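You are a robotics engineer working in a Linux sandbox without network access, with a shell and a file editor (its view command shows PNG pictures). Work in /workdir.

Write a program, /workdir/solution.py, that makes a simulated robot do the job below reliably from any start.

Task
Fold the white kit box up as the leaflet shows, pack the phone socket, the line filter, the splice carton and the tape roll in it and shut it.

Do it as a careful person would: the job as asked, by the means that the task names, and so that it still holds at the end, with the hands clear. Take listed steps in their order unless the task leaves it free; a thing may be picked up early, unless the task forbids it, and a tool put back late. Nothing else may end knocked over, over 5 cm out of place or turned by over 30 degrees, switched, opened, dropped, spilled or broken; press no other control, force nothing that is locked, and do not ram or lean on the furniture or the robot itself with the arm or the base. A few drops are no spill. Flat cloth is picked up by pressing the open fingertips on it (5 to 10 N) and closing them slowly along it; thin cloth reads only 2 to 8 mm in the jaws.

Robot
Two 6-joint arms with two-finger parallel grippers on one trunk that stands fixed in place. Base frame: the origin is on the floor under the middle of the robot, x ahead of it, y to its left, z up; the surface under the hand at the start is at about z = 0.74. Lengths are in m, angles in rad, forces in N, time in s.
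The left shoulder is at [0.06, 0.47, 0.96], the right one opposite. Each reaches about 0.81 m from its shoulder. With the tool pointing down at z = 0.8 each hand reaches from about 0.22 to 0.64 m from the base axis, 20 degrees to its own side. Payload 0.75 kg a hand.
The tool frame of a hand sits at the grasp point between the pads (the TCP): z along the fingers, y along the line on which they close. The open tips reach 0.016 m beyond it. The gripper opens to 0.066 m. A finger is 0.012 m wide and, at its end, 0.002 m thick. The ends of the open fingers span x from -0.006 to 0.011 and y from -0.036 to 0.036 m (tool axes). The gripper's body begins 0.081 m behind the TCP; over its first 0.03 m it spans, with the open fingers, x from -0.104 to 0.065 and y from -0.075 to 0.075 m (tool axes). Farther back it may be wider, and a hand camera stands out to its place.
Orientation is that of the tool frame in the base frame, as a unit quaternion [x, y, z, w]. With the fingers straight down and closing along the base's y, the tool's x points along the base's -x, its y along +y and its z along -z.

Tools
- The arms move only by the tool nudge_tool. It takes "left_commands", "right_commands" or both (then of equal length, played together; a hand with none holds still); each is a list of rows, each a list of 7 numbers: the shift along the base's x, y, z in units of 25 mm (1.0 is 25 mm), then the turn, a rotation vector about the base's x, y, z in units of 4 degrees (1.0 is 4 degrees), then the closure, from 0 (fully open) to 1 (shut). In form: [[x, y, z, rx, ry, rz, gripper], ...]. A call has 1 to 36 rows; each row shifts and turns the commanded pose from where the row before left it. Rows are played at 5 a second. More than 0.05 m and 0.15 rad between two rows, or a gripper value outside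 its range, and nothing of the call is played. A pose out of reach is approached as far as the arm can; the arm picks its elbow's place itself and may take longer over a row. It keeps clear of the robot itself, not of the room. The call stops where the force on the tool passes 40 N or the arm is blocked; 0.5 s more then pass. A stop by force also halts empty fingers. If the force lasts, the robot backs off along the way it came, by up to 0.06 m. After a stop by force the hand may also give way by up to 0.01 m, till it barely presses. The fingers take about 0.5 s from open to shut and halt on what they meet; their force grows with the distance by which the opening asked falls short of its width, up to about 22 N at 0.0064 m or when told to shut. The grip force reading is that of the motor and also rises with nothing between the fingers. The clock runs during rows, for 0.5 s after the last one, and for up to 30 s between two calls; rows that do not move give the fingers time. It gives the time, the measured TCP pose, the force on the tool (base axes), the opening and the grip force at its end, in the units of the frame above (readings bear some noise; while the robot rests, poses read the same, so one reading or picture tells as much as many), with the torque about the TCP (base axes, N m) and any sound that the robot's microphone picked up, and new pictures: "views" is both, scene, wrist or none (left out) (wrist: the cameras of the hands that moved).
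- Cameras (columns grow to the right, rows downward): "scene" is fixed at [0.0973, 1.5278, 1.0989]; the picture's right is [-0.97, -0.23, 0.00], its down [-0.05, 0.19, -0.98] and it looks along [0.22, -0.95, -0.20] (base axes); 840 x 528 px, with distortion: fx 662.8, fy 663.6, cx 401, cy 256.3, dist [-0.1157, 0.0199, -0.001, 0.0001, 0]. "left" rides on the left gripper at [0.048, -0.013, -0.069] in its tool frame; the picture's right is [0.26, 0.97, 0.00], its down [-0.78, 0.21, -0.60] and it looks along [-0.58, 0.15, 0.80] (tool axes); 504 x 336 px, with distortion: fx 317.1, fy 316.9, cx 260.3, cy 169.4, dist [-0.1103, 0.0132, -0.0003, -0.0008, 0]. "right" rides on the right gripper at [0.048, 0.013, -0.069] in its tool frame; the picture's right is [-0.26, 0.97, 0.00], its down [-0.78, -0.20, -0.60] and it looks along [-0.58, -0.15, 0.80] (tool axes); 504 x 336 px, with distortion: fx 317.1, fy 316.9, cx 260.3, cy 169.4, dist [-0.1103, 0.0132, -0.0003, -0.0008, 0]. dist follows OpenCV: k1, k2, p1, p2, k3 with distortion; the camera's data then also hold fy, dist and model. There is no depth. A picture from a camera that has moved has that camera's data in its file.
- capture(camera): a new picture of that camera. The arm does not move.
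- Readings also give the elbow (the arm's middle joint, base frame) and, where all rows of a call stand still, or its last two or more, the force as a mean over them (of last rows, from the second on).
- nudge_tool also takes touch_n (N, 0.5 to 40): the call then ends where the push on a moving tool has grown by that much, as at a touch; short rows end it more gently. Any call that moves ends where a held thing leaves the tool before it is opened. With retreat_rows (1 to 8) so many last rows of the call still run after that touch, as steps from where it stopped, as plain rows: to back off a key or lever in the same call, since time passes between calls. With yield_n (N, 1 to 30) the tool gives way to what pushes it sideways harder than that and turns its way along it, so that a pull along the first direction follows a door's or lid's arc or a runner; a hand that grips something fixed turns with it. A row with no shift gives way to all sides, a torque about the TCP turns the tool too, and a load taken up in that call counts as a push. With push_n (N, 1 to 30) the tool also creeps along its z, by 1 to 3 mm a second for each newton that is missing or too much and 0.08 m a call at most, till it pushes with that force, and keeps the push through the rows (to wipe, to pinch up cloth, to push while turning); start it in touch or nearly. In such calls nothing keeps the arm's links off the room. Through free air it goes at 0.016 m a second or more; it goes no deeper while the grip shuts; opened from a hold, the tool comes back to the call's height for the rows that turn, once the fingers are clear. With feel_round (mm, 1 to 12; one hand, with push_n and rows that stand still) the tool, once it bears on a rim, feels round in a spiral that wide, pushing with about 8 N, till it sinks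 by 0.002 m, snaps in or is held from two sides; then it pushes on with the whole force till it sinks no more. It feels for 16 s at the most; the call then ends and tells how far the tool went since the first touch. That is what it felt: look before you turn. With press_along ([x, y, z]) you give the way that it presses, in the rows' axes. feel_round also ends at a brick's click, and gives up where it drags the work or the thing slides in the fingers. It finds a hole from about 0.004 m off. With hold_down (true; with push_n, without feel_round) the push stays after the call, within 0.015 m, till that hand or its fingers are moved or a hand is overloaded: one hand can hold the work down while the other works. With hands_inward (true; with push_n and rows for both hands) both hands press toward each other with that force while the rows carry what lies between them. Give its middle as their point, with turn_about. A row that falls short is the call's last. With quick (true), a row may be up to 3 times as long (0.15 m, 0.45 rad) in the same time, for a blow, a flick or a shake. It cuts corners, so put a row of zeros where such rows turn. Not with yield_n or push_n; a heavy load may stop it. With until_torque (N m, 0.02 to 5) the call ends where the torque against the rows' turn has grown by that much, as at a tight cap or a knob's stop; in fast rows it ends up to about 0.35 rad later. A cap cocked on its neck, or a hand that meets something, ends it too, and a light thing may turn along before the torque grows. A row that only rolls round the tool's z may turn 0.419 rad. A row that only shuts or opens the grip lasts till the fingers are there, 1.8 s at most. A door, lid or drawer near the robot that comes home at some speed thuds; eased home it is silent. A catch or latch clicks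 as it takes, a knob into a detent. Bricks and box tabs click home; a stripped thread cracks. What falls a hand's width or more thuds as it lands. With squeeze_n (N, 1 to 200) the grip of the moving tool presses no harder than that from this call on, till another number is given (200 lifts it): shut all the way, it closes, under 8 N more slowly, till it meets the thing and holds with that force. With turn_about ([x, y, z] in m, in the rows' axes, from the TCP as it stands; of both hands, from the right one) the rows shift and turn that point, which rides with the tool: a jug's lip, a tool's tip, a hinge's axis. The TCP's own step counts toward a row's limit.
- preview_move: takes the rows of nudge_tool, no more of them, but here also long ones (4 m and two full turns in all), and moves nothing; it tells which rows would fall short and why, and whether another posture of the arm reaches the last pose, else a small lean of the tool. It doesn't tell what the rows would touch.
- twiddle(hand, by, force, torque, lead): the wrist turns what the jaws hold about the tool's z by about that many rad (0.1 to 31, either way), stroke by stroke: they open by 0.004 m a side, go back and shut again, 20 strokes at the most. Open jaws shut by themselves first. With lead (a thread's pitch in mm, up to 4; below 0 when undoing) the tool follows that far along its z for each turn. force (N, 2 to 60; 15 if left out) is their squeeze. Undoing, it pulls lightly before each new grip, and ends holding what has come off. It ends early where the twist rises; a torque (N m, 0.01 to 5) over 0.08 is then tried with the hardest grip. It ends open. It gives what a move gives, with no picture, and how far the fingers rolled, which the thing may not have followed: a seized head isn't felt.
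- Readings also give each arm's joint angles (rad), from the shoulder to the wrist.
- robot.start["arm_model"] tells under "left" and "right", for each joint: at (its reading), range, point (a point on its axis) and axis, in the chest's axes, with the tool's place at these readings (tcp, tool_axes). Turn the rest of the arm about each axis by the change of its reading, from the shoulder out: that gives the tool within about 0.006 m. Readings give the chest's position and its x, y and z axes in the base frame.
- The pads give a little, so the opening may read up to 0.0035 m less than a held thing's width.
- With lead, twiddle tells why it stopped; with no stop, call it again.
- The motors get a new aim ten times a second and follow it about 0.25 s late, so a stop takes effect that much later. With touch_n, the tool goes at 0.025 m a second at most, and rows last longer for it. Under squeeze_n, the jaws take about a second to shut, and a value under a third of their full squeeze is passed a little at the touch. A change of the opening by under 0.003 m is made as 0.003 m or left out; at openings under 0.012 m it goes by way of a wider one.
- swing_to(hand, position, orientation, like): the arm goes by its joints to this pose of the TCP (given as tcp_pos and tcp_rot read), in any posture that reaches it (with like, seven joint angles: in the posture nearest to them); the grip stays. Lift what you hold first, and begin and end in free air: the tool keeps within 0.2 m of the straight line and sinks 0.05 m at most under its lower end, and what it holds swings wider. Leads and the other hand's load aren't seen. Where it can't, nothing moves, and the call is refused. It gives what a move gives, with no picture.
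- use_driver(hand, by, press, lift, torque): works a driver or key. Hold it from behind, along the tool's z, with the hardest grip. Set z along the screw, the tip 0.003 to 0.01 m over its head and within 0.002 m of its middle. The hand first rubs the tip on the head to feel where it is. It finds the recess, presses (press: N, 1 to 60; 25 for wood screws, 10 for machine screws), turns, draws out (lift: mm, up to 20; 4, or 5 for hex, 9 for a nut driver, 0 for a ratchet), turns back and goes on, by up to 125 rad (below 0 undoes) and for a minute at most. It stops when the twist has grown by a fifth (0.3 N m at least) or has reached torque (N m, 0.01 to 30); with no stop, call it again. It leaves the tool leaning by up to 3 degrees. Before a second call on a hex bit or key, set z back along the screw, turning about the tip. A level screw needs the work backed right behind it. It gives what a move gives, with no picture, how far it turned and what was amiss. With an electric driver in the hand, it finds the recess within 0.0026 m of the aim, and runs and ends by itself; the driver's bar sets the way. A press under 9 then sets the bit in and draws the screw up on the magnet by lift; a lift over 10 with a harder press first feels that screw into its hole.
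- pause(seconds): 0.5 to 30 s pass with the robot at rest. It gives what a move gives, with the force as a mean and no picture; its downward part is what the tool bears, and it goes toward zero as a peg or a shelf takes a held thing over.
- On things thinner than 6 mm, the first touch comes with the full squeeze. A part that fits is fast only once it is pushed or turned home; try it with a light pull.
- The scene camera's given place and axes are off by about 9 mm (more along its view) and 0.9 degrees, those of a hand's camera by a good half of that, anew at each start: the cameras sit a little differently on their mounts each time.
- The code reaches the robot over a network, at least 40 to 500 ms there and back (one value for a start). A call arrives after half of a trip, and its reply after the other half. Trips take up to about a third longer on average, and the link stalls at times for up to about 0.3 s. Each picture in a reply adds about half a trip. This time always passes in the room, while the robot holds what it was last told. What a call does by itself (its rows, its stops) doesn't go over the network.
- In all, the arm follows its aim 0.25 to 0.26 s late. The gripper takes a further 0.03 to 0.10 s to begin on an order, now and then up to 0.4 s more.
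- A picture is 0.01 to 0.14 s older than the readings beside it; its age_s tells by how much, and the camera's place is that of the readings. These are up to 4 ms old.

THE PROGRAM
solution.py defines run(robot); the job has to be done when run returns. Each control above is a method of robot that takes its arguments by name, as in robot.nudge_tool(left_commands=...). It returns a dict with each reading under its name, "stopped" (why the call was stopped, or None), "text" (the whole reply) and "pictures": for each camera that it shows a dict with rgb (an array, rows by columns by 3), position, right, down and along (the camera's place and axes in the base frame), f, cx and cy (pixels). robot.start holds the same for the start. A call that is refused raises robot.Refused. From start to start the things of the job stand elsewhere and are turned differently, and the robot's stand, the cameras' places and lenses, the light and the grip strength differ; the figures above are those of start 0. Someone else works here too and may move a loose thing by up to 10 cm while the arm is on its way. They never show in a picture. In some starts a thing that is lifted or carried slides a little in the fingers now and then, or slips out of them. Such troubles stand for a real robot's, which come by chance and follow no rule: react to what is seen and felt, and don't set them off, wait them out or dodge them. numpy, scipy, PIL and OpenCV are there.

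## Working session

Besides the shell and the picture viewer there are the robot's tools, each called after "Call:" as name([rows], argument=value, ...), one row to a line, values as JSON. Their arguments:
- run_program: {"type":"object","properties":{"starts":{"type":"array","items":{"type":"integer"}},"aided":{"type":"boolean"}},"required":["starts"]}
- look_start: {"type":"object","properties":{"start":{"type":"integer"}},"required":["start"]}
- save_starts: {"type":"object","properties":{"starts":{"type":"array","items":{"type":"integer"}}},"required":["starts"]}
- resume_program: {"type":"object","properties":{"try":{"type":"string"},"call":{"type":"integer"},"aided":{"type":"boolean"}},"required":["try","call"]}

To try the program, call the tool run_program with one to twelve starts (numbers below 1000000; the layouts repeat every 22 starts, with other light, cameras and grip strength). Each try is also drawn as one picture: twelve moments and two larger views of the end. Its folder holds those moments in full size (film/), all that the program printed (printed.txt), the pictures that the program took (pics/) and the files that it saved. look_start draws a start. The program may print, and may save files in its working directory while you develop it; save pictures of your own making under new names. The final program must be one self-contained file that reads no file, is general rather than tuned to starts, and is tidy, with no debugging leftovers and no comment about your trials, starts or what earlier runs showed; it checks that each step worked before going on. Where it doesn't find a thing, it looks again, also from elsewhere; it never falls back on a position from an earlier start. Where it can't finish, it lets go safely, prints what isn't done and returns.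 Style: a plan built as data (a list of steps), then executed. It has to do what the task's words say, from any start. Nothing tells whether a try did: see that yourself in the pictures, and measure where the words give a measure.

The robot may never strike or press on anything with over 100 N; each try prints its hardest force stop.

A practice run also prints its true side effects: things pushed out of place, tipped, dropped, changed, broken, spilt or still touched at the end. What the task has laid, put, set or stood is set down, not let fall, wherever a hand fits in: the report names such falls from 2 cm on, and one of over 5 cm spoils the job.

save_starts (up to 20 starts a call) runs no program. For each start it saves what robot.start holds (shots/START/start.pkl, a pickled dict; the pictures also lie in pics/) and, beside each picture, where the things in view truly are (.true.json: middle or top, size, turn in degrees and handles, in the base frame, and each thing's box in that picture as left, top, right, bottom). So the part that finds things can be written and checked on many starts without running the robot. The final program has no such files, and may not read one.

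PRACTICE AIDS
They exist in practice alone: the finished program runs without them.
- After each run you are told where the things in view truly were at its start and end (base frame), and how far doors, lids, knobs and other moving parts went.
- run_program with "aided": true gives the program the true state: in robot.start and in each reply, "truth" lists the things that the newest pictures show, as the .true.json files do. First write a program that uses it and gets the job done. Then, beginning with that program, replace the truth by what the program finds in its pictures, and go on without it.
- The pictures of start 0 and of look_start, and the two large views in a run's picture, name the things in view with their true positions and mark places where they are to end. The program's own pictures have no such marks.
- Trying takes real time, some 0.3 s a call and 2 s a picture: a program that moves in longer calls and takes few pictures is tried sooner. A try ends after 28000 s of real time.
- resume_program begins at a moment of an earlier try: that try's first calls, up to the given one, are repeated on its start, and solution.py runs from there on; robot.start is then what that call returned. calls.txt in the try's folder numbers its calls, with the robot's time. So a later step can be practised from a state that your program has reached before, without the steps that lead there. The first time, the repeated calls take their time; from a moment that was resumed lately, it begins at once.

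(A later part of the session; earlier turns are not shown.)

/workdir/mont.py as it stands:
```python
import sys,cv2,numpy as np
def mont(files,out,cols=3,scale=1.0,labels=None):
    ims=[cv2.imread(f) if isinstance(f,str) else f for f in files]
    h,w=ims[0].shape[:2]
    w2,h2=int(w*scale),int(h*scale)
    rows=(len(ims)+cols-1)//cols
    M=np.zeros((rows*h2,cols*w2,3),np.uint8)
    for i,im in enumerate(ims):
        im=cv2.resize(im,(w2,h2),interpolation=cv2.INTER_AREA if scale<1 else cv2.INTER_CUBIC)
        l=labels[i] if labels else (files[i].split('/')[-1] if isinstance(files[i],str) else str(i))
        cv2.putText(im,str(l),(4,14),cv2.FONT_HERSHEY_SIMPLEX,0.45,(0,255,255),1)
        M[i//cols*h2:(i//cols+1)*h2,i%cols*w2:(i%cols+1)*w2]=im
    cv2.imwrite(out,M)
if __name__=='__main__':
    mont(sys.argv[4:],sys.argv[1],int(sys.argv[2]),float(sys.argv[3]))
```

```bash
cd /workdir && ls && wc -l src/*.py && cat m.sh o.sh last.sh
```

```text
__pycache__
an1.py
an10.py
an11.py
an12.py
an13.py
an14.py
an15.py
an16.py
an2.py
an20.py
an21.py
an22.py
an23.py
an24.py
an25.py
an26.py
an27.py
an28.py
an29.py
an3.py
an4.py
an5.py
an6.py
an7.py
an8.py
an9.py
b.sh
cal.py
dev
fake.py
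fit1.pkl
fit_005_start14.pkl
fit_005_start20.pkl
geo.py
last.sh
last2.sh
lay.py
m.sh
mont.py
o.sh
pics
rp.py
runs
shots
solution.py
src
start0
t1.py
t2.py
v
vis0.py
vis1.py
  328 src/a_motion.py
  359 src/b_vision.py
   60 src/c_setup.py
  152 src/d_strokes.py
  224 src/e_fold.py
    6 src/x1.py
   11 src/x2.py
   17 src/x3.py
   48 src/x4.py
   62 src/x5.py
   12 src/x6.py
   81 src/x7.py
   81 src/x8.py
   83 src/z_dev.py
 1524 total
cd /workdir; cat src/[a-m]_*.py src/z_dev.py "$@" > solution.py; python3 -m py_compile solution.py
# compact out.txt: sh o.sh RUN [grep -v pattern] [width]
for d in runs/$1_*; do echo "== $d"; grep -v "${2:-^zzz}" $d/out.txt | sed -e 's/ t[0-9]* / /; s/ l w/ w/; s/stopped in row/stop/; s/(left hand): the held thing left.*/held/; s/^  *//; s/  */ /g' | cut -c1-${3:-90}; done; date +%T
# usage: last.sh [cam] [cols] [scale] : print out.txt of newest run, montage of its pictures
d=$(ls -dt runs/* | head -1); echo $d; date +%T; cat $d/out.txt; tail -5 $d/printed.txt
python3 - <<P
from mont import *
import glob
f=sorted(x for x in glob.glob('$d/pics/*${1}.png') if '/000_' not in x)
if f: mont([cv2.resize(cv2.imread(x),(504,336)) for x in f],'v/a.png',${2:-4},${3:-0.8},[x.split('/')[-1] for x in f])
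P
```

```bash
cd /workdir && cat src/a_motion.py src/e_fold.py
```

```text
"""Fold the white kit box, pack the four things in it and shut it.

Lengths are in mm and forces in N. Fold angles are in degrees, joint angles in rad.
"""
import re
from collections import namedtuple

import cv2
import numpy as np
from scipy.optimize import least_squares
from scipy.spatial.transform import Rotation


class Trouble(Exception):
    """A step cannot go on as planned."""


# ---------------------------------------------------------------- geometry

EX, EY, EZ = np.eye(3)
inv, norm = np.linalg.inv, np.linalg.norm


def sind(a):
    return np.sin(np.radians(a))


def cosd(a):
    return np.cos(np.radians(a))


def unit(v):
    return np.asarray(v, float) / norm(v)


def expr(v):
    return cv2.Rodrigues(np.array(v, float))[0]


def logr(R):
    return Rotation.from_matrix(R).as_rotvec()


def turn(axis, degrees):
    return expr(np.asarray(axis) * np.radians(degrees))


def pose(p=(0, 0, 0), R=np.eye(3)):
    T = np.eye(4)
    T[:3, :3], T[:3, 3] = R, p
    return T


def twist(x):
    """The pose given by a shift and a rotation vector."""
    return pose(x[:3], expr(x[3:]))


def carry(T, points):
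    return np.asarray(points, float) @ T[:3, :3].T + T[:3, 3]


def heading(T):
    return np.degrees(np.arctan2(T[1, 0], T[0, 0]))


def tool_axes(fingers, closing):
    z = unit(fingers)
    y = unit(closing - z * (closing @ z))
    return np.array([np.cross(y, z), y, z]).T


# ---------------------------------------------------------------- the arms

SIDE = {"left": 1, "right": -1}
UPPER_ARM, FOREARM, HAND = np.array([59.55, 0, 300]), 300, 200
SHOULDER = np.array([60, 470, 960])
LIMITS = np.array([[-3.05, 3.05], [-1.815, 1.22], [.3, 3.1], [-3.05, 3.05], [-1.83, 2.19], [-3.05, 3.05]])
SAG = np.array([0, 2.9, 2.9, 8, 8, 0]) * 1e-6                # rad per N mm of the links' weight
FRICTION = np.array([4, 4.5, 6, 3, 3, 5]) * 1e-3             # rad by which a moving joint trails
GEAR_FRICTION = np.array([0, 1.15, .9, 0, 0, 0]) * 1e-6      # and more of that per N mm of load
COMPLIANCE = np.array([10.5, 3.8, 4.4, 13, 27, 50]) * 1e-6      # rad per N mm of load
TIP = np.array([3.2, 0, 15.3])                        # between the fingertips, tool axes
TIP_THICKNESS, TIP_WIDTH, OPEN = 2.16, 9.7, 66
RECESS = .1                                           # slope at which a finger's inner face recedes from its tip
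FULL_SQUEEZE = 200

# A waypoint: tool pose, opening, force on the work, number of rows. None keeps what was.
Via = namedtuple("Via", "pose width force rows", defaults=(None,) * 4)


def about_y(a):
    c, s = np.cos(a), np.sin(a)
    return np.array([[c, 0, s], [0, 1, 0], [-s, 0, c]])


def about_z(a):
    c, s = np.cos(a), np.sin(a)
    return np.array([[c, -s, 0], [s, c, 0], [0, 0, 1]])


class Arm:
    """One arm's kinematics, their calibration, and the offsets that make the soft joints track."""

    def __init__(self, name, reading):
        self.name, self.side = name, SIDE[name]
        self.shoulder = SHOULDER * [1, self.side, 1]
        self.offsets, self.base, self.tool = np.zeros(6), np.eye(4), np.eye(4)
        self.read(reading)
        self.resync()
        self.width = self.opening
        self.command = self.forward(self.q - self.sag(self.q))

    def links(self, q):
        s = self.side
        R0 = about_z(-s * q[0])
        R1 = R0 @ about_y(q[1])
        R2 = R1 @ about_y(q[2])
        R3 = R2 @ about_z(-s * q[3])
        R4 = R3 @ about_y(q[4])
        R5 = R4 @ about_z(-s * q[5])
        elbow = self.shoulder + R1 @ UPPER_ARM
        wrist = elbow + R2[:, 2] * FOREARM
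        points = np.array([self.shoulder, self.shoulder, elbow, wrist, wrist, wrist])
        axes = np.array([-s * EZ, R0[:, 1], R1[:, 1], -s * R2[:, 2], R3[:, 1], -s * R4[:, 2]])
        return pose(wrist + R5[:, 2] * HAND, R5), points, axes

    def forward(self, q):
        return self.links(q)[0]

    def inverse(self, T, near=None):
        s, upper = self.side, norm(UPPER_ARM)
        w = T[:3, 3] - T[:3, 2] * HAND - self.shoulder
        c = (w @ w - upper ** 2 - FOREARM ** 2) / (2 * upper * FOREARM)
        if abs(c) > 1:
            return None
        bend, crank = np.arccos(c), np.arctan2(UPPER_ARM[0], UPPER_ARM[2])
        q0 = -s * np.arctan2(w[1], w[0])
        q1 = np.arctan2(norm(w[:2]), w[2]) - np.arctan2(FOREARM * np.sin(bend), upper + FOREARM * c) - crank
        q2 = bend + crank
        M = (about_z(-s * q0) @ about_y(q1 + q2)).T @ T[:3, :3]
        a, b, g = np.arctan2(M[1, 2], M[0, 2]), np.arccos(np.clip(M[2, 2], -1, 1)), np.arctan2(M[2, 1], -M[2, 0])
        plain = np.array([q0, q1, q2, -s * a, b, -s * g])
        if near is None:
            return plain
        both = [plain, np.array([q0, q1, q2, -s * (a + np.pi), -b, -s * (g + np.pi)])]
        for q in both:
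            q[[3, 5]] += 2 * np.pi * np.round((near - q)[[3, 5]] / (2 * np.pi))
        return min(both, key=lambda q: np.abs(q - near).sum())

    def weight(self, q):
        T, points, axes = self.links(q)
        masses = [(.9, points[1:3].mean(0), 2), (.7, points[2:4].mean(0), 3), (.9, points[3] + T[:3, :3] @ [10, 0, 90], 6)]
        torque = np.zeros(6)
        for kg, at, joints in masses:
            torque[:joints] += (np.cross(axes, at - points) @ (-9.81 * kg * EZ))[:joints]
        return torque

    def sag(self, q):
        return SAG * self.weight(q)

    def read(self, reading):
        value = lambda key: np.array(reading[f"{self.name}_{key}"], float)
        self.reported = pose(value("tcp_pos") * 1000, Rotation.from_quat(value("tcp_rot")).as_matrix())
        coarse = np.delete(value("joint angles"), 2)
        fine = self.inverse(self.reported, coarse)
        self.q = fine if fine is not None and np.abs(fine - coarse).max() < .01 else coarse
        self.opening, self.squeeze, self.felt = float(value("opening")) * 1000, float(value("gripper_force")), value("force")

    def resync(self):
        """After a stop the commanded pose is only roughly known."""
        self.command, self.aim, self.adrift = self.forward(self.q), self.q.copy(), True
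        self.drift, self.bias, self.force = np.zeros(6), np.zeros(6), np.zeros(3)

    def true_pose(self, q=None):
        return self.base @ self.forward((self.q if q is None else q) + self.offsets) @ self.tool

    def joints_for(self, T, near=None):
        q = self.inverse(inv(self.base) @ T @ inv(self.tool), None if near is None else near + self.offsets)
        return None if q is None else q - self.offsets

    def solve(self, T, near=None):
        q = self.joints_for(T, near)
        if q is None or (q < LIMITS[:, 0] + .03).any() or (q > LIMITS[:, 1] - .03).any():
            raise Trouble(f"the {self.name} hand does not reach {np.round(T[:3, 3])}")
        return q

    def room(self, poses):
        """The smallest margin to a joint's limit or a straight wrist along these poses."""
        q, margin = None, 9
        for T in poses:
            q = self.joints_for(T, q)
            if q is None:
                return -9
            margin = min(margin, (q - LIMITS[:, 0]).min(), (LIMITS[:, 1] - q).min(), abs(q[4]) - .1)
        return margin

    def row(self, q, width, force, next_q):
        """One row of nudge_tool, led by the sag, the friction and the wanted force."""
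        T, points, axes = self.links(q)
        torque = np.cross(axes, carry(T, TIP) - points) @ force
        step, pressing = q - self.aim, np.sign(torque) * (np.abs(torque) > 1000)
        self.drift = np.clip(self.drift + step / np.where(pressing, .003, .001), -1, 1)
        yielding = (step * pressing < -1e-4) & ((next_q - q) * pressing < 1e-4)
        self.drift = np.where((pressing != 0) & ~yielding, pressing, self.drift)
        before, weight = self.command, self.weight(q)
        friction = (FRICTION + GEAR_FRICTION * np.abs(weight - torque)) * self.drift
        self.command = self.forward(q - SAG * weight + friction + self.bias + COMPLIANCE * torque)
        self.aim, self.width, self.force = q, width, force
        shift = (self.command - before)[:3, 3] / 25
        spin = np.degrees(logr(self.command[:3, :3] @ before[:3, :3].T)) / 4
        return [*map(float, shift), *map(float, spin), float(np.clip(1 - width / OPEN, 0, 1))]

    def path(self, vias, step=20, spin=.1):
        """Rows (joints, opening, force) that take the fingertips along straight lines."""
        q, width, force, rows = self.aim, self.width, self.force, []
        for via in vias:
            via = via if isinstance(via, Via) else Via(via)
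            A = self.true_pose(q)
            B = A if via.pose is None else via.pose
            width1 = width if via.width is None else via.width
            force1 = force if via.force is None else np.asarray(via.force, float)
            a, b, v = carry(A, TIP), carry(B, TIP), logr(B[:3, :3] @ A[:3, :3].T)
            n = via.rows or int(max(1, np.ceil(norm(b - a) / step), np.ceil(norm(v) / spin)))
            t = 0
            while t < 1 - 1e-6:
                dt = min(1 / n, 1 - t)
                while True:
                    R = expr(v * (t + dt)) @ A[:3, :3]
                    q1 = self.solve(pose(a + (b - a) * (t + dt) - R @ TIP, R), q)
                    if np.abs(q1 - q).max() < .18 or dt < .02 / n:
                        break
                    dt *= .7
                t, q = t + dt, q1
                rows.append((q, width + (width1 - width) * t, force + (force1 - force) * t))
            width, force = width1, force1
        return rows

    def joint_path(self, q, width=None, floor=None):
        """Rows that go to these joint angles through free air, the fingertips no lower than floor."""
        width = self.width if width is None else width
        start = self.aim
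        n = int(np.abs((q - start) * [1, 1, 1, .7, .7, .6]).max() / .07) + 1
        while True:
            qs = [start + (q - start) * k / n for k in range(n + 1)]
            if floor is not None:
                qs[1:-1] = [self.lifted(u, floor) for u in qs[1:-1]]
            Ts = [self.forward(u) for u in qs]
            if all(norm(logr(A[:3, :3] @ B[:3, :3].T)) < .115 and norm((A - B)[:3, 3]) < 32 for A, B in zip(Ts, Ts[1:])):
                return [(u, self.width + (width - self.width) * k / n, np.zeros(3)) for k, u in enumerate(qs) if k]
            n += 1

    def lifted(self, q, floor):
        T = self.true_pose(q)
        short = floor - carry(T, TIP)[2]
        up = self.joints_for(pose(EZ * short) @ T, q) if short > 0 else None
        return q if up is None or np.abs(up - q).max() > .5 else up


class Rig:
    """Plays paths on the robot and keeps the arms' readings."""

    def __init__(self, robot):
        self.robot, self.reply, self.clicks = robot, robot.start, 0
        self.arms = {name: Arm(name, robot.start) for name in SIDE}
        self.left, self.right = self.arms["left"], self.arms["right"]

    def note(self, reply):
        self.reply, self.clicks = reply, self.clicks + "".join(re.findall("heard:.*", reply["text"])).count("click")
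        for arm in self.arms.values():
            arm.read(reply)

    def play(self, paths, may_stop=False, **options):
        """Play rows for one arm or both. Returns whether they ran to their end."""
        n = max(map(len, paths.values())) + 2 * ("views" in options)
        paths = {arm: rows + rows[-1:] * (n + 1 - len(rows)) for arm, rows in paths.items()}
        i = 0
        while i < n:
            chunk = range(i, min(i + 36, n))
            rows = {f"{arm.name}_commands": [arm.row(*p[k], p[k + 1][0]) for k in chunk] for arm, p in paths.items()}
            extra = {key: value for key, value in options.items() if key != "views" or chunk.stop == n}
            if any(norm(r[:3]) > 1.95 or norm(r[3:6]) > 2.1 for hand in rows.values() for r in hand):
                extra["quick"] = True
            self.note(self.robot.nudge_tool(**rows, **extra))
            i, text = chunk.stop, self.reply["text"]
            if self.reply["stopped"] or "out of reach" in text:
                for arm in self.arms.values():
                    if arm not in paths and arm.force.any():
                        paths[arm] = [(arm.aim, arm.width, arm.force)] * (n + 1)
                    arm.resync()
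                slipped = re.search(r"stopped in row (\d+).*held thing left", text)
                if may_stop:
                    return False
                if not slipped:
                    raise Trouble(f"a move was stopped: {self.reply['stopped'] or 'out of reach'}")
                i = chunk.start + int(slipped[1])
        return True

    def move(self, arm, *vias, step=20, spin=.1, **options):
        return self.play({arm: arm.path(vias, step, spin)}, **options)

    def travel(self, arm, T, width=None, **options):
        """Go to a pose by the joints, no lower than its two ends."""
        if arm.adrift:
            self.swing(arm, arm.true_pose(), arm.q)
        floor = min(carry(T, TIP)[2], carry(arm.true_pose(arm.aim), TIP)[2])
        arm.bias = np.zeros(6)
        return self.play({arm: arm.joint_path(arm.solve(T), width, floor)}, **options)

    def swing(self, arm, T, near=None):
        """Go to a pose in the robot's own way; afterwards the commanded pose is known exactly."""
        q = arm.solve(T, near)
        C = arm.forward(q)
        self.note(self.robot.swing_to(hand=arm.name, position=list(C[:3, 3] / 1000), like=list(np.insert(q, 2, 0)),
                                      orientation=list(Rotation.from_matrix(C[:3, :3]).as_quat())))
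        arm.resync()
        arm.command, arm.adrift = C, False

    def settle(self, arm, within=1.0, tries=2):
        """Take out what is left of the fingertips' error at the end of a move."""
        for _ in range(tries):
            if norm(carry(arm.true_pose(), TIP) - carry(arm.true_pose(arm.aim), TIP)) < within:
                return
            error = arm.aim - arm.q
            large = np.abs(error) > .0012
            arm.bias += np.where(large & (np.sign(error) * arm.drift > .9), .9 * error, 0)
            arm.drift = np.where(large, np.sign(error), arm.drift)
            self.play({arm: [(arm.aim, arm.width, arm.force)] * 2})


# ---------------------------------------------------------------- folding

def leaning(closing, roll=0, pitch=0):
    """Axes of a tool that points down and closes along this direction, rolled about x and then pitched about y."""
    closing = unit(closing)
    return tool_axes(closing * sind(roll) - EZ * cosd(roll), closing * cosd(roll) + EZ * sind(roll)) @ turn(EY, pitch)


def flipped(R):
    """The same grasp with the fingers changed over."""
    return R * [-1, -1, 1]


def easiest(arm, ways, poses_of):
    """Of several ways to make a stroke, the one that leaves the arm most room. Earlier ones are preferred."""
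    def merit(numbered):
        poses = poses_of(numbered[1])
        room = arm.room(poses)
        spin = abs(arm.joints_for(poses[0])[5]) if room > 0 else 0
        return min(room, .28) - .004 * numbered[0] - .01 * spin
    return max(enumerate(ways), key=merit)[1]


def slide_box(job, arm, grip, closing, goal):
    """Pinch a standing wall at this point (box axes) and slide the box to its goal."""
    rig, box = job.rig, job.box
    middle = EY * 85
    start, end = carry(box.frame, middle), carry(goal.frame, middle)

    def frame_at(t):
        R = turn(EZ, box.yaw + (goal.yaw - box.yaw) * t)
        return pose(start + (end - start) * t - R @ middle, R)
    hands = [f(leaning(closing, 0, pitch)) for pitch in (0, 12, -12, 24, -24) for f in (np.array, flipped)]
    hold = placed(grip, easiest(arm, hands, lambda R: [frame_at(t) @ placed(grip, R) for t in (0, .5, 1)]))
    rig.travel(arm, pose(EZ * 70) @ box.frame @ hold, 60, squeeze_n=FULL_SQUEEZE)
    rig.move(arm, box.frame @ hold, Via())
    rig.move(arm, Via(width=0, rows=4), Via(rows=2))
    show(job, '  pinched', arm)
    rig.move(arm, *[pose(EZ * 2) @ frame_at(t) @ hold for t in np.linspace(0, 1, 6)], goal.frame @ hold, Via(), step=12, spin=.05)
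    rig.settle(arm)
    job.box = goal
    rig.move(arm, Via(width=56, rows=4), pose(EZ * 70) @ goal.frame @ hold)
    show(job, '  slid', arm)


def pitched(arm, lean):
    """Box axes of a tool that closes across the box and leans toward its arm's own side, its camera below."""
    return leaning(arm.side * EX, 0, -lean)


def corner(point, R, side):
    """The pose that puts the fingertips' lower (1) or upper (-1) corners at this point."""
    return placed(np.asarray(point, float) - R[:, 0] * side * TIP_WIDTH / 2, R)


def press_on(job, arm, point, lean, force, width=40):
    """Hold the box down with both fingertips."""
    rig, T = job.rig, job.box.frame @ corner(point, pitched(arm, lean), 1)
    rig.travel(arm, pose(EZ * (100 - point[2])) @ T, width, squeeze_n=FULL_SQUEEZE)
    rig.move(arm, pose(EZ * 4) @ T, Via())
    rig.settle(arm)
    rig.move(arm, Via(T, rows=1), Via(force=-EZ * force, rows=3))
    show(job, '  held', arm)


def back_side(job, arm, side):
    """Hold the floor down so near a side wall that one finger keeps the wall from tipping inward."""
    wall_top = 91 + 52 * cosd(min(job.box.angles[f"{side} side"] + 1, 86))
    press_on(job, arm, [(46 - wall_top) * SIDE[side], 55, .5], 35, 16)


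def let_up(job, arm, height=100):
    T = arm.true_pose(arm.aim)
    job.rig.move(arm, Via(force=EZ * 0, rows=2), pose(EZ * height) @ T)


def fold_ear(job, arm, side, end):
    """One finger sweeps the ear round; then the jaws press it against its side wall, so that it stays in."""
    rig, frame = job.rig, job.box.frame
    s, e, height = SIDE[side] * -1, (1 if end == "back" else -1), 30
    slant = height / np.tan(np.radians(job.box.angles[f"{side} side"]))

    def at(R, inward, beyond, width, up=0):
        tips = [s * (91 + slant - inward + width / 2), e * (92.1 + beyond), height + up]
        return Via(frame @ placed(tips, R), width)
    splay = 30 * np.tan(np.radians(max(0, -job.box.angles[f"{side} {end} ear"])))
    sweep = [(-24 - splay, 26, 8), (8, 32, 40), (26, 22, 52), (36, 2, 52), (36, -16, 52), (30, -28, 46)]
    ways = [(22, 8), (32, 8), (40, 8), (42, 12), (48, 16)]
    hand = lambda lean, roll: leaning(arm.side * EX, roll * s * arm.side, -lean)
    lean, roll = easiest(arm, ways, lambda way: [at(hand(*way), *point).pose for point in sweep])
    R, gap = hand(lean, roll), 7 + .35 * roll
    rig.travel(arm, at(R, *sweep[0], 60).pose, 8, squeeze_n=FULL_SQUEEZE)
    rig.move(arm, at(R, *sweep[0]), Via())
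    rig.move(arm, *[at(R, *point) for point in sweep[1:]], step=9)
    show(job, f'  swept {lean} {roll}', arm)
    if end == "back":
        rig.move(arm, at(R, slant + gap - 2, -28, gap)._replace(rows=6), Via(rows=2))
        show(job, '  pressed', arm)
        rig.move(arm, at(R, *sweep[-1])._replace(rows=4))
    rig.move(arm, at(R, 36, -10, 52), at(R, 36, 22, 52), at(R, 36, 22, 52, 60), step=14)
    show(job, f'{side} {end} ear', arm)


def across_front(job, arm, x, path):
    """Waypoints in front of the box from (roll, opening, y, z of the outer fingertip), with the hand turned as suits the arm."""
    def vias(way):
        result = []
        for roll, width, y, z in path:
            R = leaning(EY, roll, way[0] * np.interp(roll, [10, 42], [1, 0]))
            tips = np.array([x, y, z]) + R[:, 1] * width / 2
            result.append(Via(job.box.frame @ placed(tips, flipped(R) if way[1] else R), width))
        return result
    ways = [(pitch, flip) for pitch in (0, -12, -20, -28) for flip in (False, True)]
    way = easiest(arm, ways, lambda way: [via.pose for via in vias(way)])
    say('  way', way, round(arm.room([via.pose for via in vias(way)]), 2))
    return vias(way)


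def scoop(job, arm, path):
    """Slide a finger under the inner wall's raised edge, then follow this path there and back."""
    rig = job.rig
    above, before, *stroke = across_front(job, arm, 0, [(36, 34, -213, 70), (36, 34, -213, 4.4), (36, 34, -213, 2.4),
                                                        (36, 34, -192, 2.4), (36, 34, -183, 11), *path, (36, 60, -215, 50)])
    rig.travel(arm, above.pose, above.width, squeeze_n=FULL_SQUEEZE)
    rig.move(arm, before, Via())
    rig.settle(arm)
    rig.move(arm, *stroke[:3], step=6)
    rig.move(arm, *stroke[3:-3], Via(), step=9)
    show(job, '  over', arm)
    rig.move(arm, *stroke[-3:])
    show(job, 'scooped', arm)


def scoop_front(job, arm):
    scoop(job, arm, [(36, 50, -165, 24), (36, 62, -145, 48), (36, 66, -123, 62), (36, 66, -145, 50), (36, 66, -185, 46)])


def crease_inner_wall(job, arm):
    scoop(job, arm, [(40, 42, -172, 24), (44, 44, -155, 32), (46, 44, -138, 32), (48, 44, -127, 26), (44, 50, -160, 34), (40, 60, -200, 42)])


def roll_front(job, arm):
    """The outer finger raises the front wall and backs it; the inner one takes the inner wall over the ears."""
    rig = job.rig
    stages = dict(
        above=[(45, 66, -205, 45)],
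        under=[(45, 66, -175, 12), (45, 66, -158, 3.5), (45, 66, -138, 3.5), (45, 66, -132, 12)],
        rise=[(46, 66, -128, 27), (52, 66, -119, 36), (58, 66, -106, 39)],
        upright=[(60, 66, -92, 41)],
        narrow=[(60, 46, -92, 41)],
        level=[(40, 45, -93, 41), (26, 41, -94, 40), (12, 35, -95.5, 40)],
        ease=[(30, 42, -96, 40), (58, 48, -96, 40), (58, 66, -97, 40), (58, 66, -105, 39)],
        down=[(10, 33, -96, 33), (8, 26, -96, 24), (4, 23, -96, 13), (0, 22, -97, 7)],
        home=[(0, 4, -94.5, 7)],
        loose=[(0, 16, -100, 8), (0, 16, -100, 28)],
        off=[(0, 30, -107, 30), (0, 30, -107, 85)])
    vias = iter(across_front(job, arm, -10, sum(stages.values(), [])))
    stages = {name: [next(vias) for _ in path] for name, path in stages.items()}
    rig.travel(arm, stages["above"][0].pose, OPEN, squeeze_n=FULL_SQUEEZE)
    def go(*names):
        for name in names:
            rig.move(arm, *stages[name], Via(), step=7, spin=.07)
            show(job, f'  roll {name}', arm)
    go('under', 'rise')
    go('upright', 'narrow', 'level', 'ease', 'upright', 'narrow', 'level', 'down')
    click_tabs(job, arm, stages['home'][0].pose)
    rig.move(arm, Via(force=EZ * 0, rows=2), Via(width=30, rows=2), *stages['off'], squeeze_n=FULL_SQUEEZE)


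def drag_held(job, arm, goal):
    """Slide the box by the wall that this hand pinches."""
    hold = inv(job.box.frame) @ arm.true_pose(arm.aim)
    job.rig.move(arm, pose(EZ * 1.5) @ job.box.frame @ hold, pose(EZ * 1.5) @ goal.frame @ hold, goal.frame @ hold, Via(), step=12)
    job.rig.settle(arm)
    job.box = goal
    job.rig.move(arm, Via(force=-EZ * 12, rows=2))


def lift_lid(job, arm):
    """Pinch a wing and take the lid up till the back wall stands."""
    rig, box = job.rig, job.box

    def at(wall, lid, up=0):
        T = box.but(angles={"back wall": wall, "lid": lid}).placements()["lid"]
        lean = np.interp(wall + lid, [0, 20, 100], [8, 8, -48])
        return placed(carry(T, [-87.5, 212, 26 + up]), box.frame[:3, :3] @ pitched(arm, lean))
    rig.travel(arm, at(0, 0, 70), 40, squeeze_n=FULL_SQUEEZE)
    rig.move(arm, at(0, 0), Via(), Via(width=0, rows=4), Via(rows=2))
    rising = [at(wall, np.interp(wall, [0, 20, 90], [0, 10, 16])) for wall in range(14, 85, 10)]
    rig.move(arm, *rising, Via(), step=14)
    show(job, '  lifted', arm)
    rig.move(arm, *rising[::-1][:-1], at(24, 0), Via(), Via(width=40, rows=3), at(24, 0, 65))
    show(job, 'lid lifted', arm)


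def on_lid(job, arm, y, z, lean=48):
    """A waypoint behind the lid, given by the fingertips' upper corners."""
    return job.box.frame @ corner([0, y, z], pitched(arm, lean), -1)


def raise_back(job, arm):
    """Push the lid up by its far end, then slide down behind it and set the back wall upright."""
    rig, rest = job.rig, job.box.angles["back wall"] + .78 * job.box.angles["lid"]
    arc = lambda radius, angle: on_lid(job, arm, 94.6 + radius * cosd(angle), radius * sind(angle))
    rig.travel(arm, arc(300, rest + 12), 40, squeeze_n=FULL_SQUEEZE)
    rig.move(arm, arc(275, rest - 8), arc(215, rest - 7), *[arc(np.interp(a, [20, 84], [208, 188]), a) for a in np.linspace(rest, 85, 8)])
    show(job, '  lid up', arm)
    rig.move(arm, on_lid(job, arm, 104, 88), on_lid(job, arm, 96, 60), on_lid(job, arm, 94, 44), Via(), step=14)
    show(job, 'back up', arm)


def shut_lid(job, arm, helper):
    rig = job.rig
    arc = lambda radius, angle, lean: on_lid(job, arm, 94.6 + radius * cosd(angle), 53 + radius * sind(angle), lean)
    for stage in ([(10, 95, 48), (24, 110, 48), (28, 125, 46)], [(32, 140, 42), (40, 150, 38)], [(60, 160, 36), (75, 164, 35)], [(95, 169, 35), (105, 173, 35)]):
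        rig.move(arm, *[arc(*point) for point in stage], step=7)
        show(job, f'  lid {stage[-1]}', arm)
    T = helper.true_pose(helper.aim)
    rig.move(helper, Via(force=EZ * 0, rows=2), pose([0, -15, 6]) @ T, pose([0, -80, 60]) @ T)
    rig.move(arm, arc(105, 182, 35), Via(force=-EZ * 6, rows=3), Via(rows=3), step=5)
    show(job, '  pressed', arm)
    let_up(job, arm, 120)
```

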